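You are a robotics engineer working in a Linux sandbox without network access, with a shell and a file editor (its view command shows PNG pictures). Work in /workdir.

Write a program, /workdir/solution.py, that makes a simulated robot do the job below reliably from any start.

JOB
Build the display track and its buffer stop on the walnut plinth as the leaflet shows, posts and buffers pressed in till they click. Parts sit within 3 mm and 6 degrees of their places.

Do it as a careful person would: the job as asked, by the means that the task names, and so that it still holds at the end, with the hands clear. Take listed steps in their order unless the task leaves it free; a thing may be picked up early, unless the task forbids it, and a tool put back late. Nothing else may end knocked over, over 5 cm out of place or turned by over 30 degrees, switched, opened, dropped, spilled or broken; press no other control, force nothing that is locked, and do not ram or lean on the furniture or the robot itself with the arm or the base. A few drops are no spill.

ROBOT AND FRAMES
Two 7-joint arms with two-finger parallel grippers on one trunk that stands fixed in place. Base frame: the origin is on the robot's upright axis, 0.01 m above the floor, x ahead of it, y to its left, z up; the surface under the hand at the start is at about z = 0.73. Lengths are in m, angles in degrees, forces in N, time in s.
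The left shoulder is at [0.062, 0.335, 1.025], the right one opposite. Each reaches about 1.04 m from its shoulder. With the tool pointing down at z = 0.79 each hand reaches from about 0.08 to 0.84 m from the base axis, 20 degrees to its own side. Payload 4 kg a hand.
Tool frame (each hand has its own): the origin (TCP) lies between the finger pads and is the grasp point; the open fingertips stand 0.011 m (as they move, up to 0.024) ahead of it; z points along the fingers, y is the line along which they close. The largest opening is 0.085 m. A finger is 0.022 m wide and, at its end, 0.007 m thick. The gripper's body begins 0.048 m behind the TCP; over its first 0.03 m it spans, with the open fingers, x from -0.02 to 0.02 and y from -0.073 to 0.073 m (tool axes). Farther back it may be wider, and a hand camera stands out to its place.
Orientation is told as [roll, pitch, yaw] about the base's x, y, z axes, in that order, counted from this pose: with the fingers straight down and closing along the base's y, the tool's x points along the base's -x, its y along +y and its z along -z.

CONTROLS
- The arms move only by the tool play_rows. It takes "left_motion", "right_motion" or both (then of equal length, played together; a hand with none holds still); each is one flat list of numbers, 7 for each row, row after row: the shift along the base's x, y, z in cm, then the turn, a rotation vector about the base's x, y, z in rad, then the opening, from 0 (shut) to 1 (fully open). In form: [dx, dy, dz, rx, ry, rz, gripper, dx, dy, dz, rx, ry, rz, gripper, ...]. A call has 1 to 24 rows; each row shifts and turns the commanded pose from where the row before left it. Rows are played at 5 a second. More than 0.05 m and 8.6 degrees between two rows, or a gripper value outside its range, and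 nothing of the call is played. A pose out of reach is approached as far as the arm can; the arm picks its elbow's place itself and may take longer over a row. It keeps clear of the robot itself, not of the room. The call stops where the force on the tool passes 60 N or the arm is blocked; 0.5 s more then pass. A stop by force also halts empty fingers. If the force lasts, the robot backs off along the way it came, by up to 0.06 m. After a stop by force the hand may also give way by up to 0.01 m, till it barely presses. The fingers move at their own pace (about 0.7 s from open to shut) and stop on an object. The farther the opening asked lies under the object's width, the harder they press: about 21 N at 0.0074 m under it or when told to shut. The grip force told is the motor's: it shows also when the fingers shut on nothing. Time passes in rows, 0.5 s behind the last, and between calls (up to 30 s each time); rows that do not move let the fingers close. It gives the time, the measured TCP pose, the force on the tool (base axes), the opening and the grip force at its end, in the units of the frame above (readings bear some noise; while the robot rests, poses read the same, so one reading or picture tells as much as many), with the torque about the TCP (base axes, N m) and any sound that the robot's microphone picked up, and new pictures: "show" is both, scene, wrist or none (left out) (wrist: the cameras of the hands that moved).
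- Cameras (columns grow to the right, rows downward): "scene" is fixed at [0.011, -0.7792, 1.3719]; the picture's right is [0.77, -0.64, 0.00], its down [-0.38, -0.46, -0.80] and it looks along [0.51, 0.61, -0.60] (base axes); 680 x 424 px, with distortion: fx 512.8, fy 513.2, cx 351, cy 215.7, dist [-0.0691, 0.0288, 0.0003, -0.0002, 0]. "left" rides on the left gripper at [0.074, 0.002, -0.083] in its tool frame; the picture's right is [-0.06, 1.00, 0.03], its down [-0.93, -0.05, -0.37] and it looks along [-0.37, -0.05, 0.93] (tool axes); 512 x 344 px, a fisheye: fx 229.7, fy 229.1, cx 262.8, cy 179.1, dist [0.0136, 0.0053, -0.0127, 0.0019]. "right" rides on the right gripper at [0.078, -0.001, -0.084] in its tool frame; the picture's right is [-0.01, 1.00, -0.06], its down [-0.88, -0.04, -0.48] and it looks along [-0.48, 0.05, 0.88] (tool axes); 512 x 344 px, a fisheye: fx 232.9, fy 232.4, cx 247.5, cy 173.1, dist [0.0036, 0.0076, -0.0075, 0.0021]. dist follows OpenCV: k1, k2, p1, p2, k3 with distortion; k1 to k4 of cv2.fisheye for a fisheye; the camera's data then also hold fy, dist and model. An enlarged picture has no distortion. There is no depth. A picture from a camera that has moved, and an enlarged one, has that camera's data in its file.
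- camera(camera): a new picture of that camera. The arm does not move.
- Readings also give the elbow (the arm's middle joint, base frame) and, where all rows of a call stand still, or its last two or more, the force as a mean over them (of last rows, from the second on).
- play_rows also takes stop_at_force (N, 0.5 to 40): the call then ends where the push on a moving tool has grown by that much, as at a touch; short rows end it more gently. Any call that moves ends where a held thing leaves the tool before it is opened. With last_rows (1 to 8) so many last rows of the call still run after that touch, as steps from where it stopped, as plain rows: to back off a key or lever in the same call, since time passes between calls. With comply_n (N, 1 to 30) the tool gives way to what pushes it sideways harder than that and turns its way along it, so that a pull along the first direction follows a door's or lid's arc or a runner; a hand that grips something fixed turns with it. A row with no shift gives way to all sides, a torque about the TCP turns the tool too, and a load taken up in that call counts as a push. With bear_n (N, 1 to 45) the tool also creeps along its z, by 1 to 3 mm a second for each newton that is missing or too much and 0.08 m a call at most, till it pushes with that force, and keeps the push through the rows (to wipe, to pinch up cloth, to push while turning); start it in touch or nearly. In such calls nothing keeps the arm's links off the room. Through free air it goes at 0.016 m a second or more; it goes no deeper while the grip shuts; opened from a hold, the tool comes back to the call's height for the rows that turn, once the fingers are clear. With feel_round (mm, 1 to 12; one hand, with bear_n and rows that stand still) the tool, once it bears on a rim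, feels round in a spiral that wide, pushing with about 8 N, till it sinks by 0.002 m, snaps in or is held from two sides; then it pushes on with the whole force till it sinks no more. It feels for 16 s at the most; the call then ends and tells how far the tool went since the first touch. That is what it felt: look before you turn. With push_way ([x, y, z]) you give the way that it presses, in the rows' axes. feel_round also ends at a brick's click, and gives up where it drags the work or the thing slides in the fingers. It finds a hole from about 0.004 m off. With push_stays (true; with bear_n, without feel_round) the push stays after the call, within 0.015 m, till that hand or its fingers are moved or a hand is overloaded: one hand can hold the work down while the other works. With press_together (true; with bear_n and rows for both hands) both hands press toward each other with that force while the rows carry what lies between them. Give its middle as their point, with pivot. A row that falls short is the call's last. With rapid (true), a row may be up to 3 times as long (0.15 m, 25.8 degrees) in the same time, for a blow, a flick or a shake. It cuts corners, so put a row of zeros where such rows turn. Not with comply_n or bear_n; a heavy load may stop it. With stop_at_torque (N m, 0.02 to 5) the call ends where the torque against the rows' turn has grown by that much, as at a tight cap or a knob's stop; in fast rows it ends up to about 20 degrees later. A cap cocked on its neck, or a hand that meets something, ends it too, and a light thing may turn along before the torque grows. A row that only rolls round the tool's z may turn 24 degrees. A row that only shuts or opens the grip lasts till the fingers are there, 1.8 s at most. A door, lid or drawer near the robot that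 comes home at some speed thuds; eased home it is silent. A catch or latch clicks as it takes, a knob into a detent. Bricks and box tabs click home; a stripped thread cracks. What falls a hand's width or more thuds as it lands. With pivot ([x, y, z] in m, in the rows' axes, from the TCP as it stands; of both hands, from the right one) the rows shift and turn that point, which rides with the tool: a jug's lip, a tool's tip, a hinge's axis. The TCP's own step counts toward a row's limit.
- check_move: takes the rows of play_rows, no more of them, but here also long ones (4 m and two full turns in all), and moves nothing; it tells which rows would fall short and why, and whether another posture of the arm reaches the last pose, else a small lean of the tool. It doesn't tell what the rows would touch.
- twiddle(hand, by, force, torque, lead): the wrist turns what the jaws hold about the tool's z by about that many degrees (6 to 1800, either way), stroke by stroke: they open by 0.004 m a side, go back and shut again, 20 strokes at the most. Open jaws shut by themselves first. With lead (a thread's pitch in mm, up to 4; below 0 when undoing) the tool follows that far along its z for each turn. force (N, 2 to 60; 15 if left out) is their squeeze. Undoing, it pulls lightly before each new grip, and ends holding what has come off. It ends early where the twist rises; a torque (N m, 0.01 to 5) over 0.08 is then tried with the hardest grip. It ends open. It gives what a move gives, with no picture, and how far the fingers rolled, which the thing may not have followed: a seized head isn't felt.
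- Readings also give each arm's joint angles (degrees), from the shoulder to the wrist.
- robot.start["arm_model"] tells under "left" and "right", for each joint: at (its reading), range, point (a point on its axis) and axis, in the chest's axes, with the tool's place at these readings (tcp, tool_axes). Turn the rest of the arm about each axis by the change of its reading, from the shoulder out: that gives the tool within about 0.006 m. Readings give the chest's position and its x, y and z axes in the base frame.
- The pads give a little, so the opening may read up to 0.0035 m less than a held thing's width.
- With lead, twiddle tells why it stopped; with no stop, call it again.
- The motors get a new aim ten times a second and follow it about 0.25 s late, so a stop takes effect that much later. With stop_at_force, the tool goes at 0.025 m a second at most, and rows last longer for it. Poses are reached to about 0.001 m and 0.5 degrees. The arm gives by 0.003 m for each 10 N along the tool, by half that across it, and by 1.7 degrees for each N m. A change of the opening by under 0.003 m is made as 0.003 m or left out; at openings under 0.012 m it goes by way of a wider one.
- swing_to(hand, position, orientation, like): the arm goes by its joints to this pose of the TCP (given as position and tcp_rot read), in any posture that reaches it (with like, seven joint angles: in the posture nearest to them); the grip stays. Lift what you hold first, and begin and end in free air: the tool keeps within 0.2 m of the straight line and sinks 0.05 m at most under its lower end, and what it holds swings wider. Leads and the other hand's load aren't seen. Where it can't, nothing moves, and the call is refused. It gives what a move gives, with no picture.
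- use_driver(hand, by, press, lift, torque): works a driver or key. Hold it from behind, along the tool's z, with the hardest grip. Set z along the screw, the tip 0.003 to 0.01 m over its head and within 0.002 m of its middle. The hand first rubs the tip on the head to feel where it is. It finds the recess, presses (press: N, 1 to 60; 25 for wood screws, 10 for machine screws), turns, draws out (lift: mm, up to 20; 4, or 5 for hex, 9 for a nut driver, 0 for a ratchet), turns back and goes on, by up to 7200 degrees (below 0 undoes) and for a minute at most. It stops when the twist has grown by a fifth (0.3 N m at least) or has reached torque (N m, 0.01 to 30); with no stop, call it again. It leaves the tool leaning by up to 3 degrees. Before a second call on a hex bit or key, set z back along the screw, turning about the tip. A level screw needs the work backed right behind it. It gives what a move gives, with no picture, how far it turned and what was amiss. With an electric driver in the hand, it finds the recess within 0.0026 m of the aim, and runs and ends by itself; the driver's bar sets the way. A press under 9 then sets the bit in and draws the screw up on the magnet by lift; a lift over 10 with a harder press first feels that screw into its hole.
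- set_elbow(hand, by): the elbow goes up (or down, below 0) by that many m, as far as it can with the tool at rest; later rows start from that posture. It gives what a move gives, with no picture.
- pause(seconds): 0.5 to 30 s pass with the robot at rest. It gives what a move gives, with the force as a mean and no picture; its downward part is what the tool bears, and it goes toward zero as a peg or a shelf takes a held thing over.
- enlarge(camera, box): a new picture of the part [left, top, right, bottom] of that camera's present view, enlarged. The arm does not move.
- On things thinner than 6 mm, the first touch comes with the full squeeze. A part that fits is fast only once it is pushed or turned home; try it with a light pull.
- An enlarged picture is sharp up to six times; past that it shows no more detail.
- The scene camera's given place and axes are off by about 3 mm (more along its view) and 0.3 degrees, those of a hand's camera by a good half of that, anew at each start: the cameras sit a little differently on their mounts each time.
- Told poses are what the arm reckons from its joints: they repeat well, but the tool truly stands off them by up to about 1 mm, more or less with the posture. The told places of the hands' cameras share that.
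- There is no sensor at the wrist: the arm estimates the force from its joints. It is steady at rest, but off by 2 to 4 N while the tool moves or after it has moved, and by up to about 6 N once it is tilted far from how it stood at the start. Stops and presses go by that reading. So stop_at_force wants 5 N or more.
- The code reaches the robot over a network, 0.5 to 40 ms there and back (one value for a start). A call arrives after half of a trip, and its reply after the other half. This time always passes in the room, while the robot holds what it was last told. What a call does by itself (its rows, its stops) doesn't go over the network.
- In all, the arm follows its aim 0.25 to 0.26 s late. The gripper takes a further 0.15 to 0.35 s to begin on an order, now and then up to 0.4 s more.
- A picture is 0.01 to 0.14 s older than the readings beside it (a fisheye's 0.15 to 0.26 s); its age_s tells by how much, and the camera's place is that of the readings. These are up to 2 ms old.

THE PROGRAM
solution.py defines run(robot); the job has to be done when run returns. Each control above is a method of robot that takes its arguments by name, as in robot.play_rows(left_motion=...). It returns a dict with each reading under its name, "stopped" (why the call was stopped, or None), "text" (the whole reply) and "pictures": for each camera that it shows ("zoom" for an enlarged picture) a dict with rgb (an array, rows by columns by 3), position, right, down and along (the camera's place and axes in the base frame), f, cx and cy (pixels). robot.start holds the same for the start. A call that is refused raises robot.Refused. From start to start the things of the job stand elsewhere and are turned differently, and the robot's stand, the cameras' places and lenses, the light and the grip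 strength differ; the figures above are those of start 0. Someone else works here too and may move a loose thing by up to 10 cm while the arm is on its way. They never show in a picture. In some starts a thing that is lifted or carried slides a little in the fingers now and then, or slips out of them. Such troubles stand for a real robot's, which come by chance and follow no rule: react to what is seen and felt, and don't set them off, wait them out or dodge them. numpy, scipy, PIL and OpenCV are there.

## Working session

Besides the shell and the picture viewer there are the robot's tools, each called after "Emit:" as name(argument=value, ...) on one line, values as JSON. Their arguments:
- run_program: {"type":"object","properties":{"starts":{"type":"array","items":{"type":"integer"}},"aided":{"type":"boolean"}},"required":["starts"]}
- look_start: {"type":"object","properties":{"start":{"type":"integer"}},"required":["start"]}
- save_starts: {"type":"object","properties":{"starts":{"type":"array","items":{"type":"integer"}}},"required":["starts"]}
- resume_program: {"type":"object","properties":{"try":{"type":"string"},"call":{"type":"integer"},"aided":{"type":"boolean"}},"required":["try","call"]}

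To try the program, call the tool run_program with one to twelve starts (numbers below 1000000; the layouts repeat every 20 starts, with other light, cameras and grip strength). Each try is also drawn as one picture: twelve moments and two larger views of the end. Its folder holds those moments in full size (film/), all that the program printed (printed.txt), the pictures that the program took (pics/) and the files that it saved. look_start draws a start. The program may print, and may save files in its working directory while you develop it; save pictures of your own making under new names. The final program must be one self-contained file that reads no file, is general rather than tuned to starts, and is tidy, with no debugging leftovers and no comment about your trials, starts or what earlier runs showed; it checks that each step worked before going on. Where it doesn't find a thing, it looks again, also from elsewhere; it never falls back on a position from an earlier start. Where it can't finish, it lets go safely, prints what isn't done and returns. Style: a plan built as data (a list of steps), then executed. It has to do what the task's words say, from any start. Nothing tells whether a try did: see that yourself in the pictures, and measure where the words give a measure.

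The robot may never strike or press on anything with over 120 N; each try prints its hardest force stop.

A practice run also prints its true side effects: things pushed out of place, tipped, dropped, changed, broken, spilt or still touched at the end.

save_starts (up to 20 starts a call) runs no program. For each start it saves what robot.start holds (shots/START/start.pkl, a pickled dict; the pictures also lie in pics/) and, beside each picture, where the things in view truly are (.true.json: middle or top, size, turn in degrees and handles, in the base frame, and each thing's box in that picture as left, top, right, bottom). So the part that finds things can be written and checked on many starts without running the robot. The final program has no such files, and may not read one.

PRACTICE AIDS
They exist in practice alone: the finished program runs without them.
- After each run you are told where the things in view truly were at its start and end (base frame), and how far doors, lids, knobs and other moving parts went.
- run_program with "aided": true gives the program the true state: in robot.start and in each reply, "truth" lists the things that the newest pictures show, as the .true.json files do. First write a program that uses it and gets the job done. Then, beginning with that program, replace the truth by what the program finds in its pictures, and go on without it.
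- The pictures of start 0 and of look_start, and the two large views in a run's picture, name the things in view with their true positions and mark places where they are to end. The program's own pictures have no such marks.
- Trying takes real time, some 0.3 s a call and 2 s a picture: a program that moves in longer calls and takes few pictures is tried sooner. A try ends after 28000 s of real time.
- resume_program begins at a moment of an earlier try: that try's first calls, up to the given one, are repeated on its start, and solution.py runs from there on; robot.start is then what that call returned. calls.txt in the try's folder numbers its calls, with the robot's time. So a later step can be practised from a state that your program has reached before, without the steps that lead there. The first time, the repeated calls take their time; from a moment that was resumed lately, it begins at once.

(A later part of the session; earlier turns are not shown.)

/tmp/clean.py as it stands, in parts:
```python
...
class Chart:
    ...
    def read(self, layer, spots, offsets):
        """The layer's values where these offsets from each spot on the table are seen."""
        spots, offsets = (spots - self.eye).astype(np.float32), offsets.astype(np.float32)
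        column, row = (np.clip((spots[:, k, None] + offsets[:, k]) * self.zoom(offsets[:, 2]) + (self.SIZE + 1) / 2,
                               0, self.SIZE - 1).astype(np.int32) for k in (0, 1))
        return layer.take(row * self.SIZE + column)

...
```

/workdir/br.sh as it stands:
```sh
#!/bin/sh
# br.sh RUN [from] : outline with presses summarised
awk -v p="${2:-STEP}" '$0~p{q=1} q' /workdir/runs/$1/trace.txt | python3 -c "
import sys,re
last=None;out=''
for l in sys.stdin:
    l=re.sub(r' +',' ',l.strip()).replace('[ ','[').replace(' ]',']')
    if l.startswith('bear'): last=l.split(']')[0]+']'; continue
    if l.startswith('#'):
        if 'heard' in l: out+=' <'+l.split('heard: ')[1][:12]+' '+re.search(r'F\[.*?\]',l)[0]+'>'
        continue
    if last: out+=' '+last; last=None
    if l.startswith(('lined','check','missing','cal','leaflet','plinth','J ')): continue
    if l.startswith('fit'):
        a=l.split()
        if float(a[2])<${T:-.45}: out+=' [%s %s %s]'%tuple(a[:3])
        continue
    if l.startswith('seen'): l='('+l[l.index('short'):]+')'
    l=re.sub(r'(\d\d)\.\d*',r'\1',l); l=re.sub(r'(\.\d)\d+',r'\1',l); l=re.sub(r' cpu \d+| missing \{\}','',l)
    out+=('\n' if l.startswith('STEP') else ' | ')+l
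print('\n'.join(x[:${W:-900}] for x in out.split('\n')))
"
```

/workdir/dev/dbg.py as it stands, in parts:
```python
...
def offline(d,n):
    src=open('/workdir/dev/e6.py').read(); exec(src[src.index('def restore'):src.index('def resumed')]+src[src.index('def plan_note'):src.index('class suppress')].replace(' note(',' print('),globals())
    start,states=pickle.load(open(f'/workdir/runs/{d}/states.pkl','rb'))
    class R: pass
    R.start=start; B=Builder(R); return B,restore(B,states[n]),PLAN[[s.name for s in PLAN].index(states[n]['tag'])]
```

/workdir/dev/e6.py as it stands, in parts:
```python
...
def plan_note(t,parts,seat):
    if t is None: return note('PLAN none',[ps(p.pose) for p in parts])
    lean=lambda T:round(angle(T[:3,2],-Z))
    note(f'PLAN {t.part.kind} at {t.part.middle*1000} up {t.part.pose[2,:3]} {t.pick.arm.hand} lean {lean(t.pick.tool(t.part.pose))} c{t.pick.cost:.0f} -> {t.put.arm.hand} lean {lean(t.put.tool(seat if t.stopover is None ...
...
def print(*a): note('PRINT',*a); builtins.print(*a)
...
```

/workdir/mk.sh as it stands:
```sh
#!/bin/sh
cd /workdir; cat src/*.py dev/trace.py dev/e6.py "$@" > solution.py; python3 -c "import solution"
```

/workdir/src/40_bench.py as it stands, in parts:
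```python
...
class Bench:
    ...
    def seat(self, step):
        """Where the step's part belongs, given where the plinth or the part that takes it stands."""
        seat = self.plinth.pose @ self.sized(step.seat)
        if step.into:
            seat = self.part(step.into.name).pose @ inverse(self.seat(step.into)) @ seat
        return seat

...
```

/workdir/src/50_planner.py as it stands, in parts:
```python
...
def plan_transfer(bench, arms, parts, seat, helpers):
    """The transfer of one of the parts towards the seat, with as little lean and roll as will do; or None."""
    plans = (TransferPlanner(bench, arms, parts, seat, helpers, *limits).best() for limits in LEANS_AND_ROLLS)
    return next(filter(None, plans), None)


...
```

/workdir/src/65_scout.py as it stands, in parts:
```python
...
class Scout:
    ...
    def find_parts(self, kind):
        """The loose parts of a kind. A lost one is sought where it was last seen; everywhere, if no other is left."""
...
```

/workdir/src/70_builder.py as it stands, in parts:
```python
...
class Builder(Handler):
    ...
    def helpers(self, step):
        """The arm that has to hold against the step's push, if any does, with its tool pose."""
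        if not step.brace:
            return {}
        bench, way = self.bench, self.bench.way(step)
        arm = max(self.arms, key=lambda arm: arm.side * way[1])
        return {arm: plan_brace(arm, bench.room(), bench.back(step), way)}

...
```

```bash
cd /workdir && ./mk.sh && rm -rf src_bak062 && cp -r src src_bak065 && cat sm.sh
```

```text
#!/bin/sh
# sm.sh RUNNO : only the notable events of each start
for d in /workdir/runs/$1_*; do r=$(basename $d); echo "== $r $(grep -c snap $d/trace.txt) snaps $(grep -c thud $d/trace.txt) thuds $(grep -c blocked $d/trace.txt) blocked"
W=9000 T=-1 /workdir/br.sh $r | python3 -c "
import sys,re
for l in sys.stdin:
    p=[x.strip() for x in l.split('|')]
    if not p[0].startswith('STEP'): continue
    name=re.match(r'STEP (.*?) call (\d+) state (\d+)',p[0]); ev=[]
    for x in p[1:]:
        f=re.search(r'<snap.*?F\[(.*?)\]',x)
        if x.startswith(('PRINT','caught','suppressed')): ev.append(re.sub(r'PRINT [^:]*: | bear.*','',x))
        elif x.startswith('NO ROUTE'): ev.append('noroute')
        elif x.startswith('PLAN none'): ev.append('DRAG')
        elif x.startswith('PLAN'): ev.append('M' if 'MEET' in x else 'S' if 'STOP' in x else 'P')
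        elif x.startswith('peg in'): ev.append(x.split()[2])
        elif x.startswith('SQUEEZE'): ev.append('SQ')
        elif x.startswith('FOUND'): ev.append('f')
        elif x.startswith('(short'): a=x.split(); ev.append('(%s %s'%(a[1],a[3]))
        if f: ev.append('*%.0fN'%sum(float(v)**2 for v in f[1].split())**.5)
    if len(ev)>2: print(' ',name[1]+'@%s/%s:'%(name[3],name[2]),' '.join(ev))
"; done
```

Emit:
run_program(starts=[150,151,152,153,154,155,156,157,158,159])

```text
start 150: the program ran to its end; ended at 896 s after 659 calls; force stops 0; side effects: none; picture: runs/066_start150/film.png
truly, at the start (base frame, m): walnut track plinth middle [0.597, 0.127, 0.758], turned 102.0 degrees; oak sleeper middle [0.495, 0.456, 0.756], turned -103.0 degrees; oak sleeper middle [0.535, -0.285, 0.756], turned 176.0 degrees; oak sleeper middle [0.474, 0.4, 0.756], turned -78.0 degrees; oak sleeper middle [0.759, 0.37, 0.756], turned -100.0 degrees; oak sleeper middle [0.603, 0.378, 0.756], turned -79.0 degrees; oak sleeper middle [0.459, 0.341, 0.756], turned -99.0 degrees; black rail middle [0.453, 0.041, 0.763], turned -85.0 degrees; black rail middle [0.49, 0.044, 0.763], turned -85.0 degrees; red stop beam middle [0.636, 0.477, 0.755], turned -46.0 degrees; brass stop lantern middle [0.566, -0.093, 0.766], turned 125.0 degrees; buffer stop post middle [0.638, -0.18, 0.791], turned 83.0 degrees; buffer stop post middle [0.691, -0.187, 0.791], turned 83.0 degrees; black buffer middle [0.59, -0.17, 0.756], turned -14.0 degrees; black buffer middle [0.778, -0.308, 0.756], turned 75.0 degrees; grooved rail holder middle [0.472, 0.043, 0.754], turned -85.0 degrees
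truly, at the end (base frame, m): walnut track plinth middle [0.597, 0.127, 0.758], turned 102.0 degrees; oak sleeper middle [0.624, -0.004, 0.771], turned 102.0 degrees; oak sleeper middle [0.581, 0.203, 0.771], turned -78.0 degrees; oak sleeper middle [0.616, 0.037, 0.771], turned -78.0 degrees; oak sleeper middle [0.59, 0.161, 0.771], turned -78.0 degrees; oak sleeper middle [0.599, 0.12, 0.771], turned -78.0 degrees; oak sleeper middle [0.607, 0.078, 0.771], turned 102.0 degrees; black rail middle [0.569, 0.094, 0.781], turned -78.0 degrees; black rail middle [0.636, 0.108, 0.781], turned -78.0 degrees; red stop beam middle [0.573, 0.244, 0.824], turned 12.0 degrees; brass stop lantern middle [0.573, 0.244, 0.844], turned -164.0 degrees; buffer stop post middle [0.62, 0.263, 0.795], turned 102.0 degrees; buffer stop post middle [0.522, 0.243, 0.795], turned 102.0 degrees; black buffer middle [0.604, 0.239, 0.824], turned 11.0 degrees; black buffer middle [0.547, 0.227, 0.824], turned 11.0 degrees; black pin cap middle [0.426, 0.567, 0.756], turned -119.0 degrees

start 151: the program ran to its end; ended at 792 s after 600 calls; force stops 0; side effects: none; picture: runs/066_start151/film.png
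truly, at the start (base frame, m): walnut track plinth middle [0.51, -0.052, 0.751], turned -100.0 degrees; oak sleeper middle [0.472, 0.272, 0.749], turned -97.0 degrees; oak sleeper middle [0.421, 0.357, 0.749], turned 147.0 degrees; oak sleeper middle [0.518, 0.39, 0.749], turned -146.0 degrees; oak sleeper middle [0.589, 0.175, 0.749], turned -134.0 degrees; oak sleeper middle [0.723, 0.185, 0.749], turned 85.0 degrees; oak sleeper middle [0.741, 0.351, 0.749], turned -105.0 degrees; black rail middle [0.313, -0.068, 0.75], turned 76.0 degrees; black rail middle [0.404, -0.016, 0.756], turned -101.0 degrees; red stop beam middle [0.318, -0.381, 0.748], turned 46.0 degrees; brass stop lantern middle [0.424, -0.44, 0.76], turned -155.0 degrees; buffer stop post middle [0.446, -0.294, 0.788], turned 86.0 degrees; buffer stop post middle [0.506, -0.299, 0.788], turned 86.0 degrees; black buffer middle [0.33, -0.225, 0.749], turned 115.0 degrees; black buffer middle [0.394, -0.257, 0.749], turned -36.0 degrees; buffer parts holder middle [0.474, -0.327, 0.749], turned -94.0 degrees
truly, at the end (base frame, m): walnut track plinth middle [0.512, -0.05, 0.751], turned -100.0 degrees; oak sleeper middle [0.538, 0.099, 0.765], turned -100.0 degrees; oak sleeper middle [0.522, 0.005, 0.765], turned -100.0 degrees; oak sleeper middle [0.53, 0.053, 0.765], turned -100.0 degrees; oak sleeper middle [0.505, -0.088, 0.765], turned -100.0 degrees; oak sleeper middle [0.497, -0.134, 0.765], turned 80.0 degrees; oak sleeper middle [0.514, -0.041, 0.765], turned -100.0 degrees; black rail middle [0.556, -0.025, 0.777], turned 80.0 degrees; black rail middle [0.479, -0.013, 0.777], turned -100.0 degrees; red stop beam middle [0.488, -0.181, 0.825], turned 170.0 degrees; brass stop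 lantern middle [0.488, -0.18, 0.847], turned 104.0 degrees; buffer stop post middle [0.541, -0.202, 0.792], turned -100.0 degrees; buffer stop post middle [0.431, -0.182, 0.792], turned -100.0 degrees; black buffer middle [0.458, -0.163, 0.825], turned -10.0 degrees; black buffer middle [0.522, -0.174, 0.825], turned 169.0 degrees; black pin cap middle [0.472, 0.518, 0.748], turned -109.0 degrees
sleeper 6: the sleeper slipped out of the fingers

start 152: the program ran to its end; ended at 920 s after 648 calls; force stops 0; side effects: none; picture: runs/066_start152/film.png
truly, at the start (base frame, m): walnut track plinth middle [0.528, -0.056, 0.755], turned -98.0 degrees; oak sleeper middle [0.5, 0.198, 0.753], turned -11.0 degrees; oak sleeper middle [0.522, 0.467, 0.753], turned -1.0 degrees; oak sleeper middle [0.444, 0.353, 0.753], turned -118.0 degrees; oak sleeper middle [0.424, -0.353, 0.753], turned 104.0 degrees; oak sleeper middle [0.443, 0.444, 0.753], turned -153.0 degrees; oak sleeper middle [0.716, 0.396, 0.753], turned -42.0 degrees; black rail middle [0.391, 0.01, 0.76], turned -92.0 degrees; black rail middle [0.427, 0.009, 0.76], turned -92.0 degrees; red stop beam middle [0.744, 0.279, 0.752], turned -37.0 degrees; brass stop lantern middle [0.443, -0.294, 0.763], turned 99.0 degrees; buffer stop post middle [0.556, -0.282, 0.788], turned 85.0 degrees; buffer stop post middle [0.609, -0.286, 0.788], turned 85.0 degrees; black buffer middle [0.716, -0.324, 0.753], turned -64.0 degrees; black buffer middle [0.653, -0.298, 0.753], turned -72.0 degrees; walnut valve chest middle [0.593, 0.508, 0.765], turned -86.0 degrees
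truly, at the end (base frame, m): walnut track plinth middle [0.528, -0.056, 0.755], turned -98.0 degrees; oak sleeper middle [0.546, 0.076, 0.767], turned -98.0 degrees; oak sleeper middle [0.529, -0.048, 0.767], turned -98.0 degrees; oak sleeper middle [0.523, -0.09, 0.767], turned -98.0 degrees; oak sleeper middle [0.535, -0.007, 0.767], turned 82.0 degrees; oak sleeper middle [0.54, 0.034, 0.767], turned -98.0 degrees; oak sleeper middle [0.518, -0.132, 0.767], turned -97.0 degrees; black rail middle [0.498, -0.025, 0.778], turned -98.0 degrees; black rail middle [0.566, -0.033, 0.778], turned -98.0 degrees; red stop beam middle [0.513, -0.172, 0.821], turned 172.0 degrees; brass stop lantern middle [0.513, -0.171, 0.84], turned 107.0 degrees; buffer stop post middle [0.462, -0.175, 0.792], turned -98.0 degrees; buffer stop post middle [0.56, -0.188, 0.792], turned -98.0 degrees; black buffer middle [0.542, -0.165, 0.82], turned 169.0 degrees; black buffer middle [0.486, -0.157, 0.82], turned -4.0 degrees; black pin cap middle [0.427, 0.532, 0.753], turned -107.0 degrees

start 153: the program ran to its end; ended at 756 s after 594 calls; force stops 0; side effects: none; picture: runs/066_start153/film.png
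truly, at the start (base frame, m): walnut track plinth middle [0.464, -0.107, 0.743], turned -88.0 degrees; oak sleeper middle [0.33, 0.172, 0.741], turned -13.0 degrees; oak sleeper middle [0.484, 0.136, 0.741], turned 22.0 degrees; oak sleeper middle [0.619, 0.307, 0.741], turned -81.0 degrees; oak sleeper middle [0.592, 0.128, 0.741], turned -95.0 degrees; oak sleeper middle [0.589, 0.201, 0.741], turned 47.0 degrees; oak sleeper middle [0.36, -0.382, 0.741], turned -151.0 degrees; black rail middle [0.322, -0.063, 0.748], turned -89.0 degrees; black rail middle [0.36, -0.062, 0.748], turned -89.0 degrees; red stop beam middle [0.43, 0.312, 0.74], turned 152.0 degrees; brass stop lantern middle [0.396, -0.513, 0.752], turned 102.0 degrees; buffer stop post middle [0.471, -0.392, 0.777], turned 90.0 degrees; buffer stop post middle [0.527, -0.392, 0.777], turned 90.0 degrees; black buffer middle [0.291, -0.222, 0.741], turned 159.0 degrees; black buffer middle [0.597, -0.513, 0.741], turned -5.0 degrees; buffer parts holder middle [0.499, -0.42, 0.741], turned -90.0 degrees
truly, at the end (base frame, m): walnut track plinth middle [0.464, -0.108, 0.743], turned -89.0 degrees; oak sleeper middle [0.466, -0.188, 0.756], turned 91.0 degrees; oak sleeper middle [0.461, 0.032, 0.756], turned 91.0 degrees; oak sleeper middle [0.462, -0.012, 0.756], turned -89.0 degrees; oak sleeper middle [0.464, -0.1, 0.756], turned -89.0 degrees; oak sleeper middle [0.465, -0.144, 0.756], turned 91.0 degrees; oak sleeper middle [0.463, -0.056, 0.756], turned -89.0 degrees; black rail middle [0.428, -0.081, 0.767], turned -89.0 degrees; black rail middle [0.5, -0.079, 0.767], turned -89.0 degrees; red stop beam middle [0.467, -0.231, 0.812], turned -179.0 degrees; brass stop lantern middle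 [0.467, -0.231, 0.832], turned 85.0 degrees; buffer stop post middle [0.416, -0.242, 0.781], turned -89.0 degrees; buffer stop post middle [0.519, -0.24, 0.781], turned -89.0 degrees; black buffer middle [0.497, -0.219, 0.812], turned 2.0 degrees; black buffer middle [0.437, -0.22, 0.812], turned -1.0 degrees; black pin cap middle [0.399, 0.499, 0.741], turned -96.0 degrees

start 154: the program ran to its end; ended at 1019 s after 779 calls; force stops 0; side effects: none; picture: runs/066_start154/film.png
truly, at the start (base frame, m): walnut track plinth middle [0.467, -0.099, 0.747], turned -104.0 degrees; oak sleeper middle [0.465, 0.347, 0.745], turned -35.0 degrees; oak sleeper middle [0.395, 0.195, 0.745], turned 22.0 degrees; oak sleeper middle [0.498, 0.238, 0.745], turned -176.0 degrees; oak sleeper middle [0.521, 0.147, 0.745], turned -80.0 degrees; oak sleeper middle [0.596, 0.27, 0.745], turned -109.0 degrees; oak sleeper middle [0.58, 0.319, 0.745], turned -98.0 degrees; black rail middle [0.295, -0.046, 0.746], turned -100.0 degrees; black rail middle [0.365, -0.08, 0.752], turned -98.0 degrees; red stop beam middle [0.335, -0.389, 0.744], turned -48.0 degrees; brass stop lantern middle [0.587, -0.315, 0.755], turned -121.0 degrees; buffer stop post middle [0.471, -0.338, 0.781], turned 74.0 degrees; buffer stop post middle [0.523, -0.353, 0.781], turned 74.0 degrees; black buffer middle [0.585, -0.361, 0.745], turned -149.0 degrees; black buffer middle [0.452, -0.477, 0.745], turned -68.0 degrees; buffer parts holder middle [0.49, -0.372, 0.745], turned -106.0 degrees
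truly, at the end (base frame, m): walnut track plinth middle [0.467, -0.098, 0.747], turned -104.0 degrees; oak sleeper middle [0.459, -0.132, 0.76], turned -104.0 degrees; oak sleeper middle [0.469, -0.09, 0.76], turned 76.0 degrees; oak sleeper middle [0.5, 0.034, 0.76], turned -104.0 degrees; oak sleeper middle [0.48, -0.049, 0.76], turned -104.0 degrees; oak sleeper middle [0.49, -0.008, 0.76], turned -104.0 degrees; oak sleeper middle [0.449, -0.173, 0.76], turned -104.0 degrees; black rail middle [0.508, -0.081, 0.77], turned -104.0 degrees; black rail middle [0.44, -0.064, 0.77], turned -104.0 degrees; red stop beam middle [0.439, -0.21, 0.815], turned 166.0 degrees; brass stop lantern middle [0.439, -0.208, 0.834], turned -46.0 degrees; buffer stop post middle [0.387, -0.209, 0.786], turned -104.0 degrees; buffer stop post middle [0.485, -0.234, 0.786], turned -104.0 degrees; black buffer middle [0.413, -0.192, 0.814], turned -2.0 degrees; black buffer middle [0.47, -0.206, 0.814], turned 2.0 degrees; black pin cap middle [0.422, 0.533, 0.745], turned -74.0 degrees

start 155: the program ran to its end; ended at 841 s after 611 calls; force stops 0; side effects: none; picture: runs/066_start155/film.png
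truly, at the start (base frame, m): walnut track plinth middle [0.624, -0.014, 0.74], turned -82.0 degrees; oak sleeper middle [0.512, 0.261, 0.738], turned -107.0 degrees; oak sleeper middle [0.541, 0.314, 0.738], turned -74.0 degrees; oak sleeper middle [0.752, 0.383, 0.738], turned -177.0 degrees; oak sleeper middle [0.794, 0.214, 0.738], turned -101.0 degrees; oak sleeper middle [0.51, 0.382, 0.738], turned 144.0 degrees; oak sleeper middle [0.544, -0.4, 0.738], turned -88.0 degrees; black rail middle [0.49, -0.052, 0.745], turned -85.0 degrees; black rail middle [0.524, -0.042, 0.745], turned -85.0 degrees; red stop beam middle [0.662, 0.368, 0.737], turned 98.0 degrees; brass stop lantern middle [0.468, -0.239, 0.748], turned -154.0 degrees; buffer stop post middle [0.57, -0.256, 0.772], turned 100.0 degrees; buffer stop post middle [0.621, -0.247, 0.772], turned 100.0 degrees; black buffer middle [0.758, -0.431, 0.738], turned -34.0 degrees; black buffer middle [0.784, -0.258, 0.738], turned -47.0 degrees; buffer parts holder middle [0.6, -0.278, 0.738], turned -80.0 degrees
truly, at the end (base frame, m): walnut track plinth middle [0.623, -0.014, 0.74], turned -83.0 degrees; oak sleeper middle [0.607, 0.116, 0.752], turned 97.0 degrees; oak sleeper middle [0.617, 0.035, 0.752], turned 97.0 degrees; oak sleeper middle [0.628, -0.047, 0.752], turned -83.0 degrees; oak sleeper middle [0.633, -0.087, 0.752], turned -83.0 degrees; oak sleeper middle [0.612, 0.075, 0.752], turned 97.0 degrees; oak sleeper middle [0.623, -0.006, 0.752], turned 97.0 degrees; black rail middle [0.587, 0.007, 0.762], turned -83.0 degrees; black rail middle [0.654, 0.018, 0.762], turned -82.0 degrees; red stop beam middle [0.638, -0.128, 0.804], turned -173.0 degrees; brass stop lantern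 middle [0.638, -0.128, 0.824], turned 148.0 degrees; buffer stop post middle [0.688, -0.131, 0.776], turned -83.0 degrees; buffer stop post middle [0.592, -0.144, 0.776], turned -83.0 degrees; black buffer middle [0.665, -0.114, 0.804], turned -177.0 degrees; black buffer middle [0.609, -0.121, 0.804], turned 10.0 degrees; black pin cap middle [0.493, 0.519, 0.738], turned -124.0 degrees
rail 2: the rail is wedged

start 156: the program ran to its end; ended at 777 s after 595 calls; force stops 0; side effects: none; picture: runs/066_start156/film.png
truly, at the start (base frame, m): walnut track plinth middle [0.625, 0.082, 0.75], turned -76.0 degrees; oak sleeper middle [0.455, 0.174, 0.748], turned 180.0 degrees; oak sleeper middle [0.437, 0.315, 0.748], turned -88.0 degrees; oak sleeper middle [0.424, 0.395, 0.748], turned 85.0 degrees; oak sleeper middle [0.549, 0.263, 0.748], turned 104.0 degrees; oak sleeper middle [0.537, 0.461, 0.748], turned 138.0 degrees; oak sleeper middle [0.648, 0.355, 0.748], turned 83.0 degrees; black rail middle [0.474, -0.034, 0.755], turned -68.0 degrees; black rail middle [0.507, -0.02, 0.755], turned -68.0 degrees; red stop beam middle [0.572, -0.357, 0.747], turned 48.0 degrees; brass stop lantern middle [0.609, -0.226, 0.758], turned 172.0 degrees; buffer stop post middle [0.69, -0.265, 0.783], turned 108.0 degrees; buffer stop post middle [0.741, -0.248, 0.783], turned 108.0 degrees; black buffer middle [0.567, -0.189, 0.748], turned -29.0 degrees; black buffer middle [0.574, -0.256, 0.749], turned 43.0 degrees; grooved rail holder middle [0.491, -0.027, 0.747], turned -68.0 degrees
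truly, at the end (base frame, m): walnut track plinth middle [0.626, 0.082, 0.75], turned -75.0 degrees; oak sleeper middle [0.624, 0.09, 0.763], turned -75.0 degrees; oak sleeper middle [0.592, 0.211, 0.763], turned 105.0 degrees; oak sleeper middle [0.603, 0.171, 0.763], turned 105.0 degrees; oak sleeper middle [0.645, 0.008, 0.763], turned 105.0 degrees; oak sleeper middle [0.613, 0.13, 0.763], turned 105.0 degrees; oak sleeper middle [0.634, 0.049, 0.763], turned 105.0 degrees; black rail middle [0.586, 0.099, 0.773], turned -76.0 degrees; black rail middle [0.652, 0.117, 0.773], turned -75.0 degrees; red stop beam middle [0.656, -0.032, 0.816], turned -165.0 degrees; brass stop lantern middle [0.656, -0.032, 0.836], turned -174.0 degrees; buffer stop post middle [0.61, -0.054, 0.787], turned -75.0 degrees; buffer stop post middle [0.706, -0.029, 0.787], turned -75.0 degrees; black buffer middle [0.68, -0.014, 0.816], turned 16.0 degrees; black buffer middle [0.625, -0.029, 0.816], turned 15.0 degrees; black pin cap middle [0.356, 0.515, 0.748], turned -72.0 degrees

start 157: the program did not end by itself; ended at 175 s after 171 calls; force stops 0; side effects: none; picture: runs/066_start157/film.png
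truly, at the start (base frame, m): walnut track plinth middle [0.563, 0.113, 0.752], turned -76.0 degrees; oak sleeper middle [0.631, 0.367, 0.75], turned 85.0 degrees; oak sleeper middle [0.402, 0.36, 0.75], turned 99.0 degrees; oak sleeper middle [0.495, -0.132, 0.75], turned -155.0 degrees; oak sleeper middle [0.513, 0.415, 0.75], turned -178.0 degrees; oak sleeper middle [0.51, 0.314, 0.75], turned -82.0 degrees; oak sleeper middle [0.63, 0.538, 0.75], turned -9.0 degrees; black rail middle [0.432, 0.051, 0.756], turned -76.0 degrees; black rail middle [0.466, 0.059, 0.756], turned -76.0 degrees; red stop beam middle [0.41, 0.462, 0.749], turned 86.0 degrees; brass stop lantern middle [0.82, -0.098, 0.76], turned -66.0 degrees; buffer stop post middle [0.671, -0.154, 0.784], turned 84.0 degrees; buffer stop post middle [0.723, -0.16, 0.784], turned 84.0 degrees; black buffer middle [0.47, -0.184, 0.75], turned -88.0 degrees; black buffer middle [0.834, -0.15, 0.75], turned 12.0 degrees; grooved rail holder middle [0.449, 0.055, 0.748], turned -76.0 degrees
truly, at the end (base frame, m): walnut track plinth middle [0.563, 0.113, 0.752], turned -76.0 degrees; oak sleeper middle [0.631, 0.367, 0.75], turned 85.0 degrees; oak sleeper middle [0.531, 0.24, 0.764], turned 104.0 degrees; oak sleeper middle [0.495, -0.132, 0.75], turned -155.0 degrees; oak sleeper middle [0.513, 0.415, 0.75], turned -178.0 degrees; oak sleeper middle [0.51, 0.314, 0.75], turned -82.0 degrees; oak sleeper middle [0.63, 0.538, 0.75], turned -9.0 degrees; black rail middle [0.432, 0.051, 0.756], turned -76.0 degrees; black rail middle [0.466, 0.059, 0.756], turned -76.0 degrees; red stop beam middle [0.41, 0.462, 0.749], turned 86.0 degrees; buffer stop post middle [0.671, -0.154, 0.784],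 turned 84.0 degrees; buffer stop post middle [0.723, -0.16, 0.784], turned 84.0 degrees; black buffer middle [0.47, -0.184, 0.75], turned -88.0 degrees; black buffer middle [0.834, -0.15, 0.75], turned 12.0 degrees; grooved rail holder middle [0.449, 0.055, 0.748], turned -76.0 degrees; display track leaflet middle [0.773, 0.145, 0.869], turned -76.0 degrees

start 158: the program ran to its end; ended at 867 s after 655 calls; force stops 0; side effects: none; picture: runs/066_start158/film.png
truly, at the start (base frame, m): walnut track plinth middle [0.485, 0.13, 0.752], turned -86.0 degrees; oak sleeper middle [0.402, -0.147, 0.75], turned -16.0 degrees; oak sleeper middle [0.482, 0.5, 0.75], turned -74.0 degrees; oak sleeper middle [0.663, 0.46, 0.75], turned 19.0 degrees; oak sleeper middle [0.528, 0.4, 0.75], turned 104.0 degrees; oak sleeper middle [0.384, 0.608, 0.75], turned 32.0 degrees; oak sleeper middle [0.296, 0.494, 0.75], turned -137.0 degrees; black rail middle [0.359, 0.05, 0.757], turned -86.0 degrees; black rail middle [0.395, 0.052, 0.757], turned -86.0 degrees; red stop beam middle [0.388, 0.366, 0.749], turned -14.0 degrees; brass stop lantern middle [0.688, -0.213, 0.76], turned -15.0 degrees; buffer stop post middle [0.509, -0.116, 0.785], turned 109.0 degrees; buffer stop post middle [0.559, -0.099, 0.785], turned 109.0 degrees; black buffer middle [0.662, -0.232, 0.75], turned -10.0 degrees; black buffer middle [0.365, -0.144, 0.75], turned -65.0 degrees; grooved rail holder middle [0.377, 0.051, 0.748], turned -86.0 degrees
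truly, at the end (base frame, m): walnut track plinth middle [0.486, 0.131, 0.752], turned -86.0 degrees; oak sleeper middle [0.489, 0.097, 0.764], turned 94.0 degrees; oak sleeper middle [0.48, 0.221, 0.764], turned -86.0 degrees; oak sleeper middle [0.492, 0.056, 0.764], turned -86.0 degrees; oak sleeper middle [0.483, 0.179, 0.764], turned -86.0 degrees; oak sleeper middle [0.486, 0.138, 0.764], turned 94.0 degrees; oak sleeper middle [0.476, 0.262, 0.764], turned -86.0 degrees; black rail middle [0.451, 0.154, 0.775], turned -86.0 degrees; black rail middle [0.518, 0.159, 0.775], turned -86.0 degrees; red stop beam middle [0.495, 0.015, 0.817], turned -176.0 degrees; brass stop lantern middle [0.496, 0.015, 0.836], turned 29.0 degrees; buffer stop post middle [0.545, 0.009, 0.788], turned -86.0 degrees; buffer stop post middle [0.447, 0.002, 0.788], turned -86.0 degrees; black buffer middle [0.466, 0.023, 0.817], turned 53.0 degrees; black buffer middle [0.523, 0.027, 0.817], turned -177.0 degrees; black pin cap middle [0.236, 0.643, 0.75], turned -45.0 degrees

start 159: the program ran to its end; ended at 785 s after 564 calls; force stops 0; side effects: none; picture: runs/066_start159/film.png
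truly, at the start (base frame, m): walnut track plinth middle [0.495, -0.182, 0.752], turned -104.0 degrees; oak sleeper middle [0.458, 0.118, 0.75], turned 50.0 degrees; oak sleeper middle [0.62, 0.205, 0.75], turned 53.0 degrees; oak sleeper middle [0.495, 0.23, 0.75], turned -16.0 degrees; oak sleeper middle [0.628, 0.059, 0.75], turned -103.0 degrees; oak sleeper middle [0.742, 0.116, 0.75], turned -22.0 degrees; oak sleeper middle [0.624, 0.148, 0.75], turned -102.0 degrees; black rail middle [0.346, -0.12, 0.757], turned -95.0 degrees; black rail middle [0.384, -0.123, 0.757], turned -95.0 degrees; red stop beam middle [0.273, -0.487, 0.749], turned 91.0 degrees; brass stop lantern middle [0.329, -0.512, 0.761], turned 140.0 degrees; buffer stop post middle [0.404, -0.438, 0.787], turned 104.0 degrees; buffer stop post middle [0.459, -0.425, 0.787], turned 104.0 degrees; black buffer middle [0.33, -0.302, 0.75], turned -94.0 degrees; black buffer middle [0.563, -0.545, 0.751], turned -7.0 degrees; grooved rail holder middle [0.365, -0.122, 0.748], turned -95.0 degrees
truly, at the end (base frame, m): walnut track plinth middle [0.497, -0.179, 0.752], turned -103.0 degrees; oak sleeper middle [0.53, -0.041, 0.766], turned 77.0 degrees; oak sleeper middle [0.52, -0.085, 0.766], turned 77.0 degrees; oak sleeper middle [0.499, -0.171, 0.766], turned -103.0 degrees; oak sleeper middle [0.51, -0.128, 0.766], turned -103.0 degrees; oak sleeper middle [0.479, -0.259, 0.766], turned -103.0 degrees; oak sleeper middle [0.489, -0.215, 0.766], turned -103.0 degrees; black rail middle [0.468, -0.143, 0.777], turned -103.0 degrees; black rail middle [0.539, -0.16, 0.777], turned -103.0 degrees; red stop beam middle [0.468, -0.301, 0.822], turned 167.0 degrees; brass stop lantern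 middle [0.468, -0.301, 0.843], turned 128.0 degrees; buffer stop post middle [0.415, -0.299, 0.791], turned -103.0 degrees; buffer stop post middle [0.517, -0.324, 0.791], turned -103.0 degrees; black buffer middle [0.5, -0.297, 0.822], turned 167.0 degrees; black buffer middle [0.441, -0.283, 0.822], turned 141.0 degrees; buffer parts holder middle [0.438, -0.459, 0.75], turned -76.0 degrees
```

```bash
cd /workdir && cat runs/066_start157/printed.txt | tail -20; tail -12 runs/066_start157/trace.txt | cut -c1-200; tail -3 runs/066_start157/calls.txt | cut -c1-200; ls runs/066_start157 | head -30; ./sm.sh 066; df -h /workdir | tail -1; free -m
```

```text
  #166 t169 l n2 d[ 0.21  0.59 -2.48]  -> [532.1 240.5 795. ] F[ 0.8 -2.3  1. ] w14.9 g67.0 J7 -44.9 | 
lined 8.407930002392593 [ 0.48  0.21  8.58 -0.26  0.1   5.93]
  #167 t170 l n2 d[-0.49 -0.21 -2.18]  -> [531.  240.4 792.9] F[ 0.5 -2.   1.2] w14.9 g67.5 J7 -44.7 | 
lined 6.407930002392595 [-0.58  0.12  6.48  0.17 -1.59 -2.8 ]
  #168 t172 l n6 d[  0.02  -0.01 -10.49] {'stop_at_force': 7} -> [531.9 240.2 786.9] F[ 0.4 -1.2  2.1] w14.9 g67.9 J7 -44.8 | stopped in row 6 (left hand): FORCE's line, as far along as the tool got
missing 0.4844553297667613
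  #169 t174 l n4 d[0. 0. 0.]  -> [531.3 240.5 786.7] F[ 0.4 -1.5  1.5] w21.9 g0.1 J7 -44.8 | 
  #170 t175 l n6 d[-0.13  0.21 45.  ]  -> [531.2 240.3 831.3] F[ 0.  -1.8 -0.6] w21.9 g0.0 J7 -42.7 | 
  fit6 work 0.78 moved [ 0.04  0.04 -0.22] [-0.13  0.03 -0.  ]
  fit7 sleeper 0.83 moved [-0.14  0.12  0.37] [ 0.13 -0.18 -0.14]
seen sleeper 1 [-0.1   0.15  0.37] [ 0.08 -0.21 -0.14] short 0.0 off 0.6
STEP sleeper 2 call 171 state 1 cpu 61 missing {}
169 173.7 s play_rows
170 175.4 s play_rows
171 175.4 s enlarge
calls.txt
f001.jpg
f002.jpg
f003.jpg
f004.jpg
f005.jpg
f006.jpg
f007.jpg
film
film.png
pics
printed.txt
solution.py
states.pkl
trace.txt
== 066_start150 4 snaps 0 thuds 0 blocked
  post 1@8/292: P *13N (1.2 1.7)
  post 2@9/325: P *12N (1.3 2.2)
  beam@10/362: M noroute (3.7 0.8) (-0.0 1.6)
  buffer 1@11/457: S f P 2.9 *7N (0.1 0.5)
  buffer 2@13/546: S f P 0.8 *7N (0.4 0.6)
== 066_start151 4 snaps 0 thuds 0 blocked
  sleeper 6@6/197: f P (0.0 0.7)
  post 1@10/267: P f P *25N (0.5 0.5)
  post 2@12/314: P *28N (0.3 0.7)
  buffer 1@14/390: P 1.1 4.3 *18N (0.5 0.4)
  buffer 2@15/484: P 1.1 4.1 *17N (0.0 0.5)
== 066_start152 4 snaps 0 thuds 0 blocked
  post 1@8/256: P *12N (3.2 1.3)
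  post 2@9/290: P noroute *13N (1.9 1.1)
  beam@10/339: M (1.0 1.2) (0.2 0.6)
  buffer 1@11/389: S f P 0.7 2.2 *24N (0.3 0.4)
  buffer 2@13/500: DRAG f S f P 1.1 3.8 *19N (0.0 0.9)
== 066_start153 4 snaps 0 thuds 0 blocked
  post 1@8/259: P *19N (1.7 1.3)
  post 2@9/293: P *24N (0.9 0.8)
  buffer 1@11/366: P 0.8 4.3 *16N (0.7 0.6)
  buffer 2@12/466: S f P suppressed no hand can look there 2.0 4.9 *14N (0.5 0.2)
== 066_start154 4 snaps 0 thuds 0 blocked
  post 1@8/251: P *15N (1.1 0.6)
  post 2@9/285: P noroute *21N (1.0 1.0)
  buffer 1@11/372: S f P 0.6 2.4 3.7 (4.9 0.4) SQ *36N (0.5 3.3) (0.6 3.2) (0.1 2.8) (0.7 3.0) (0.0 2.6)
  buffer 2@14/563: S f P 0.9 3.0 4.1 (4.9 0.4) SQ *52N (1.1 5.4) (0.5 4.9) (0.7 5.1) (0.4 4.8) (0.5 4.9)
== 066_start155 4 snaps 0 thuds 0 blocked
  rail 2@7/231: P P DRAG the rail is wedged
  rail 2@8/246: f P (-0.7 1.0)
  post 1@10/283: P *15N (1.9 0.9)
  post 2@11/316: P P P *16N (0.4 2.8)
  beam@12/359: M (4.4 1.4) (0.7 1.0)
  buffer 1@13/409: S f P 0.7 *9N (0.5 0.4)
  buffer 2@15/500: S f P 1.0 *9N (0.1 0.4)
== 066_start156 4 snaps 0 thuds 0 blocked
  post 1@8/242: P P *32N (0.0 0.6)
  post 2@9/284: P *20N (1.4 1.2)
  buffer 1@11/363: P 1.4 4.8 *9N (0.9 0.6)
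  buffer 2@12/452: S f P 0.8 4.5 *16N (0.0 0.6)
== 066_start157 0 snaps 0 thuds 0 blocked
== 066_start158 4 snaps 0 thuds 0 blocked
  post 1@8/252: P *11N (2.3 1.3)
  post 2@9/286: P *8N (0.5 0.9)
  buffer 1@11/357: P 0.5 1.2 3.6 (4.7 0.4) SQ *28N (0.5 0.5)
  buffer 2@13/491: S f P noroute 0.9 2.7 *20N (0.1 0.7)
== 066_start159 4 snaps 0 thuds 0 blocked
  post 1@8/245: P *22N (0.6 0.7)
  post 2@9/280: P noroute *19N (0.1 0.8)
  beam@10/331: M (2.8 2.5) (0.2 0.7)
  buffer 1@11/388: P suppressed no hand can look there 2.2 *13N (0.5 0.6)
  buffer 2@12/455: S f P suppressed no hand can look there 2.1 *13N (0.1 0.5)
/dev/vda        252G   10G   72G  13% /
               total        used        free      shared  buff/cache   available
Mem:            3983         381        3428          13         406        3602
Swap:              0           0           0
```

```bash
cd /workdir && ls -la --time-style=full-iso runs/066_start157 runs/066_start158/calls.txt runs/066_start156/calls.txt | cut -c20-; dmesg 2>/dev/null | tail -5; export OMP_NUM_THREADS=1; timeout 400 python3 - <<'E'
import faulthandler; faulthandler.enable(); faulthandler.dump_traceback_later(120,repeat=True)
exec(open('dev/dbg.py').read())
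B,_,st=offline('066_start157',1)
parts=B.find_parts('sleeper')
t=time.time()
tr=plan_transfer(B.bench,B.arms,parts,B.bench.seat(st),B.helpers(st)); plan_note(tr,parts,B.bench.seat(st)); print(time.time()-t)
import resource; print(resource.getrusage(0).ru_maxrss)
E
```

```text
agent 12715 1970-01-01 00:00:00.000000000 +0000 runs/066_start156/calls.txt
agent 14066 1970-01-01 00:00:00.000000000 +0000 runs/066_start158/calls.txt



t agent    4096 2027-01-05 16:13:37.122795637 +0000 .
t agent    4096 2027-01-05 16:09:13.258784508 +0000 ..
t agent    3363 1970-01-01 00:00:00.000000000 +0000 calls.txt
t agent   38531 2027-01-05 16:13:06.982493125 +0000 f001.jpg
t agent   44157 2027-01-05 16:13:14.461292324 +0000 f002.jpg
t agent   44303 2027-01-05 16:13:14.482611000 +0000 f003.jpg
t agent   42095 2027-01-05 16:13:16.377971065 +0000 f004.jpg
t agent   42980 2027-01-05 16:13:16.397470549 +0000 f005.jpg
t agent   42493 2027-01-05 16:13:22.776839192 +0000 f006.jpg
t agent   43932 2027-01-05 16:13:22.795911296 +0000 f007.jpg
t agent    4096 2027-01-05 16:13:37.078795635 +0000 film
t agent 1514860 1970-01-01 00:00:00.000000000 +0000 film.png
t agent   12288 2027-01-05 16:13:22.719319701 +0000 pics
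t agent       0 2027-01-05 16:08:35.934782933 +0000 printed.txt
t agent  129564 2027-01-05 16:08:35.611669716 +0000 solution.py
t agent 1943149 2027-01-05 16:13:22.799382618 +0000 states.pkl
t agent    8805 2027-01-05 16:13:22.795911296 +0000 trace.txt
PLAN sleeper at [510.67 315.32 748.85] up [ 0.   -0.01  1.  ] left lean 0 c10 -> left lean 0 c10  
3.1598517894744873
126168
```

```bash
cd /workdir && grep -n "def post_shape" -B8 -A12 src/10_shapes.py; awk '/SQUEEZE/{q++} q==1' runs/066_start154/trace.txt | grep -v "^  fit\|check" | sed 's/  */ /g; s/ w[0-9.]* g[0-9.]* J7 [-0-9.]*//' | cut -c1-130 | sed -n 1,95p
```

```text
162-    """The lower edge of the head does not show from above, so it is drawn a little under it."""
163-    shape = Shape(scale, 1.5).board(264, 6, (-9, 4)).block((-132, 132), (-4, 4), (4, 9))
164-    top, under = ([(132 * a, y * b, z) for a, b in CORNERS] for y, z in ((4, 9), (3.6, 4)))
165-    for corner in top:
166-        shape.line(corner, corner - 5 * Z)
167-    return shape.loop(top).loop(under)
168-
169-
170:def post_shape(scale):
171-    shape = Shape(scale)
172-    for outline in ([(-24, 0), (24, 0), (24, 11), (9.8, 52), (-24, 52)],
173-                    [(-24, 0), (-17.3, 0), (-17.3, 66), (-24, 66)],
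174-                    [(-2.7, 11), (24, 11), (5, 66), (-2.7, 66)]):
175-        shape.solid([(x, y, z) for x, z in outline for y in (-6, 6)])
176-    shape.cut([(-24, 0), (24, 0), (24, 11), (5, 66), (-2.7, 66), (-2.7, 52),
177-               (-17.3, 52), (-17.3, 66), (-24, 66)], 12)
178-    return shape.lathe(PEG, -14).lathe(PEG, 14)
179-
180-
181-def beam_shape(scale):
182-    shape = Shape(scale).block((-66, 66), (-7, 7), (-7, 11))
SQUEEZE call 469 state 13
 #471 t631 l n23 d[-157.8 674.5 104.31] -> [320.3 499. 978. ] F[ 0.6 -1.1 -0.7] | 
 #473 t632 r n3 d[ 5.54 24.24 -14.88] -> [ 449.2 -275.1 833.3] F[-2.4 -0.7 4.5] | 
 #474 t634 r n5 d[ 3.94 15.26 -12.31] -> [ 453.3 -260.1 820.5] F[-2.8 -0.6 3. ] | 
 #475 t635 r n4 d[2.05 7.46 0.76] {'stop_at_force': 8} -> [ 455.8 -252.2 821.5] F[-1.9 -0.3 3.4] | 
 #476 t637 l n5 d[0. 0. 0.] -> [320.2 499.1 978. ] F[ 0.2 -1. -1.1] | 
 #478 t642 l n23 d[ 166.07 -642.83 -151.52] -> [ 486.2 -143.7 827. ] F[ 1.3 -2.5 -1.4] | 
 #479 t644 l n4 d[ -4.32 -16.77 -10. ] -> [ 482.1 -160. 817.1] F[ 0. -2.5 0.4] | 
 #480 t645 l n5 d[-2.02 -7.77 -0.58] {'stop_at_force': 8} -> [ 479.7 -168. 816.6] F[ 2.6 -2.2 -0.2] | 
 #481 t646 r n1 d[ 1. 3.87 -0.02] -> [ 456.4 -251.3 821.4] F[-3.1 -4.6 4.4] | 
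 #482 t647 l n2 d[-1. -3.87 0.02] -> [ 481.3 -168.5 816.1] F[ 3.3 3.1 -0.2] | 
 #483 t648 l n2 d[-0.12 -0.48 1.5 ] -> [ 481.3 -169. 816.4] F[ 3.2 4.1 -1. ] | 
 #484 t648 l n2 d[-0.12 -0.48 1.2 ] -> [ 481.3 -169. 817.6] F[ 3.3 3.8 -1.9] | 
 #485 t649 r n1 d[0.37 1.77 0.09] -> [ 456.8 -251.6 821.5] F[-4.5 -7.6 4.8] | 
bear [ 0.48 -0.35 -0.11] [-0.21 -0.01 -0.08]
 #486 t650 l n1 d[-0.74 -1.97 0.16] -> [ 481.6 -169.2 818.3] F[ 4.3 5.8 -1.7] | 
bear [ 0.34 -0.21 0.65] [ 0.1 -0.02 0.1 ]
 #487 t651 r n1 d[-0.12 2.18 0.07] -> [ 456.9 -251.6 821.4] F[ -5.9 -12.3 5.7] | 
bear [ 0.78 -0.42 -0.31] [-0.31 0.02 -0.28]
 #488 t651 l n1 d[-1.25 -2.15 -0.6 ] -> [ 482.5 -169.1 817. ] F[ 4.8 8.7 -1.1] | 
bear [ 1.04 -0.04 -0.64] [ 0.13 0.12 -0.36]
 #489 t652 r n1 d[-0.33 2.55 0.24] -> [ 457.2 -251.3 821.4] F[ -5.1 -15. 4.5] | 
bear [ 0.69 0. -0.21] [-0.19 0.05 0.1 ]
 #490 t653 l n1 d[-2.3 -2.28 0.8 ] -> [ 482.5 -169.3 817.4] F[ 6. 11.5 -1.5] | 
bear [ 1.2 -0.29 -0.25] [ 0.08 -0.07 -0.01]
 #491 t654 r n1 d[-0.48 2.91 0.23] -> [ 457. -251.1 821.3] F[ -6.7 -19.3 5.2] | 
bear [0.76 0.17 0.01] [ 0.05 -0.2 -0.14]
 #492 t654 l n1 d[-2.76 -2.58 0.46] -> [ 481.5 -169. 818.2] F[ 7.2 15.2 -0.3] | 
bear [ 0.28 -0.01 0.51] [ 0.16 -0.2 0.16]
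 #493 t655 r n1 d[-0.39 3.3 0.25] -> [ 456.8 -251. 821.3] F[ -8.1 -23.9 6.5] | 
bear [ 0.76 0.19 -0.09] [-0.05 -0.18 -0.34]
 #494 t656 l n1 d[-2.05 -3.26 -0.37] -> [ 482.5 -169.5 816.7] F[ 8.1 19.3 0.4] | 
bear [ 1.36 -0.53 -1.04] [ 0.23 -0.32 0.33]
 #495 t656 r n1 d[-0.29 3.74 0.33] -> [ 456.6 -250. 821.6] F[ -8.8 -29.3 6.4] | 
bear [ 0.36 1.2 -0.21] [-0.42 -0.02 -0.16]
 #496 t657 l n1 d[-3.6 -3.39 1.32] -> [ 479.2 -171. 817. ] F[ 8.3 22.3 -0.4] | 
bear [-2.12 -1.99 -0.65] [ 0.01 -0.36 -0.09]
 #497 t658 r n1 d[0.2 3.99 0.21] -> [ 457. -249.1 821.6] F[-10.6 -33.9 4.7] | heard: snap
bear [ 0.46 2.2 -0.11] [-0.32 -0.04 0.14]
 #498 t659 r n2 d[ 0.4 -4.57 -0.36] -> [ 457. -249.2 821.5] F[ -8.8 -27.7 6. ] | 
 #499 t660 l n2 d[ 3.02 3.32 -0.44] -> [ 479.7 -171.2 817.5] F[ 5.7 19. -1.4] | 
 #500 t661 r n2 d[ 0.4 -4.57 -0.36] -> [ 457. -249.5 821.7] F[ -7.4 -21. 5. ] | 
 #501 t662 l n2 d[ 3.02 3.32 -0.44] -> [ 479.8 -171.3 817.8] F[ 5. 12. -2.2] | 
 #502 t663 r n2 d[ 0.4 -4.57 -0.36] -> [ 457. -249.9 821.7] F[ -6.1 -14.7 6.2] | 
 #503 t664 l n2 d[ 3.02 3.32 -0.44] -> [ 479.8 -171.4 818.4] F[ 3.4 8.3 -2. ] | 
 #504 t665 r n2 d[ 0.4 -4.57 -0.36] -> [ 456.9 -250.7 821.6] F[-5. -8.2 5.2] | 
 #505 t666 l n2 d[ 3.02 3.32 -0.44] -> [ 480.3 -172. 819.3] F[ 1.7 2.7 -0.7] | 
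 #506 t668 l n8 d[13.48 52.26 22.42] -> [ 491.8 -122.7 841.9] F[-0.3 -4.7 -3.1] | 
 #507 t670 r n8 d[-12.6 -48.86 27.78] -> [ 444. -295.6 849. ] F[0.4 0.4 2.3] | 
 #509 t675 l n22 d[-171.8 622.7 135.71] -> [319.4 499.2 978.4] F[ 0.6 -3.6 0.3] | 
 #511 t678 r n10 d[43.12 68.89 25.53] -> [ 487.3 -226.7 874.9] F[ 0.2 -0.1 0.7] | 
 #512 t678 r n2 d[ -0.18 -0.01 -10.37] -> [ 487.7 -226.4 864. ] F[-0.3 1.4 2. ] | 
 #513 t681 r n16 d[ 0. 0. -30.] {'stop_at_force': 6} -> [ 487.9 -226.4 849.4] F[-0.3 0.3 3. ] | stopped in row 11 (right hand): FO
 #514 t682 r n1 d[ 0. 0. -1.4] -> [ 488. -226.4 849.4] F[-0.3 0.1 4.5] | 
bear [0.1 0. 0. ] [ 0. -0.1 -0. ]
 #515 t682 r n1 d[-0.11 0. -1.61] -> [ 488.2 -226.5 849.3] F[-1.1 -0.2 8.6] | 
bear [ 0.3 -0.1 -0.1] [-0.1 -0.1 -0. ]
 #516 t683 r n1 d[-0.36 0.12 -1.84] -> [ 488.1 -226.4 849.3] F[-0.6 -0.3 12. ] | 
bear [ 0.2 0. -0.1] [ 0. -0.3 -0. ]
 #517 t684 r n1 d[-0.3 0.02 -2.11] -> [ 488.1 -226.4 849.3] F[-1.2 -0.6 15.9] | 
bear [ 0.2 0. -0.1] [-0.1 -0.3 -0. ]
 #518 t685 r n1 d[-0.35 0.02 -2.43] -> [ 488.4 -226.3 849.2] F[-1.7 -1.2 19.3] | 
bear [ 0.5 0.1 -0.2] [0.1 0. 0.1]
 #519 t685 r n1 d[-0.74 -0.09 -2.78] -> [ 488.4 -226.5 849.1] F[-2.2 -0.9 24.8] | 
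bear [ 0.5 -0.1 -0.3] [ 0.1 -0.2 -0. ]
 #520 t686 r n1 d[-0.86 0.12 -3.18] -> [ 488.6 -226.4 849. ] F[-2.2 -2.2 30.1] | 
bear [ 0.7 0. -0.4] [0.3 0.2 0. ]
 #521 t687 r n1 d[-1.21 0.03 -3.64] -> [ 488.5 -226.5 848.8] F[-2.1 -2.1 36.3] | 
bear [ 0.6 -0.1 -0.6] [-0.5 0.1 -0.1]
 #522 t688 r n3 d[ 1.97 -0.1 9.19] -> [ 487.9 -226.8 848.7] F[-0.6 -1.1 20. ] | 
 #523 t689 r n3 d[ 1.97 -0.1 9.19] -> [ 487.6 -225.9 849.4] F[0.2 0. 3.3] | 
 #524 t690 r n3 d[ 0. 0. 30.] -> [ 487.5 -226.5 879.4] F[1. 0.5 2.6] | 
seen beam [0.01 2.37 0.55] [-1.4 -0.15 0.59] short 0.5 off 3.3
 #526 t693 r n4 d[0. 0. 0.] -> [ 487.4 -226.5 879.1] F[1. 0.5 2.6] | 
 #528 t698 r n24 d[ -5.66 -20.29 -14.7 ] -> [ 483. -246.8 865.4] F[ 1.4 -0.4 1.2] | 
 #529 t699 r n1 d[0. 0. 0.] -> [ 483. -246.8 865.5] F[ 1.4 -0.5 1. ] | 
 #531 t700 r n2 d[ 0.27 -0.1 -15.72] -> [ 483.1 -247.2 849.2] F[ 0.2 -0.5 1.9] | 
 #532 t702 r n1 d[ -1.18 0.36 -30.52] {'stop_at_force': 8} -> [ 482.1 -246.7 818.8] F[ 0. -1.5 1.2] | 
 #533 t704 r n4 d[0. 0. 0.] -> [ 481.8 -246.4 818.9] F[-0.3 -1.6 0.9] | 
 #534 t705 r n4 d[0. 0. 0.] -> [ 481.8 -246.4 818.9] F[ 0.2 -1.3 1. ] | 
 #535 t707 r n6 d[ 0.13 -0.07 45. ] -> [ 481.9 -247. 863.8] F[ 0.6 -0.9 1.4] | 
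seen beam [0.32 1.88 0.62] [-2.51 -0.07 0.72] short 0.6 off 3.2
 #538 t709 r n5 d[-97.3 25.27 1.48] -> [ 385. -221.1 865.4] F[-0.8 -0.5 0.7] | 
 #540 t710 r n2 d[ 0.06 -0.27 -15.83] -> [ 384.6 -222. 849.4] F[ 0.1 -0.6 1.9] | 
 #541 t712 r n1 d[ -0.08 0.11 -29.94] {'stop_at_force': 8} -> [ 384.8 -221.5 819. ] F[0.2 0.3 3.6] | 
 #542 t714 r n4 d[0. 0. 0.] -> [ 384.8 -221.5 819.1] F[0.4 0.1 3.7] | 
 #543 t716 r n4 d[0. 0. 0.] -> [ 384.8 -221.5 819.1] F[0.4 0.5 3.3] | 
 #544 t717 r n6 d[ 0.22 -0.17 45. ] -> [ 385.1 -220.9 864.8] F[-1. -0.4 0.7] | 
seen beam [ 0.3 1.83 -0.07] [-2.26 0.03 0.5 ] short 0.1 off 2.8
 #547 t720 r n5 d[ 97.25 -25.74 -0.29] -> [ 482.2 -247.3 864.1] F[-1.3 -0.2 0.8] | 
 #549 t721 r n2 d[ -0.36 0.07 -15.57] -> [ 481.8 -247. 849.1] F[0. 0.2 1.5] | 
 #550 t722 r n1 d[ 0.1 0.45 -30.17] {'stop_at_force': 8} -> [ 482.2 -246.6 817.9] F[-0.9 -0.9 3.9] | 
 #551 t724 r n4 d[0. 0. 0.] -> [ 482.3 -246.7 818.2] F[-0.6 -1.1 3.9] | 
 #552 t726 r n4 d[0. 0. 0.] -> [ 482.3 -246.6 818.2] F[-1. -0.8 3.7] | 
 #553 t728 r n6 d[ 0.14 -0.03 45. ] -> [ 481.8 -246.7 863.2] F[0.3 1.1 1.2] | 
```

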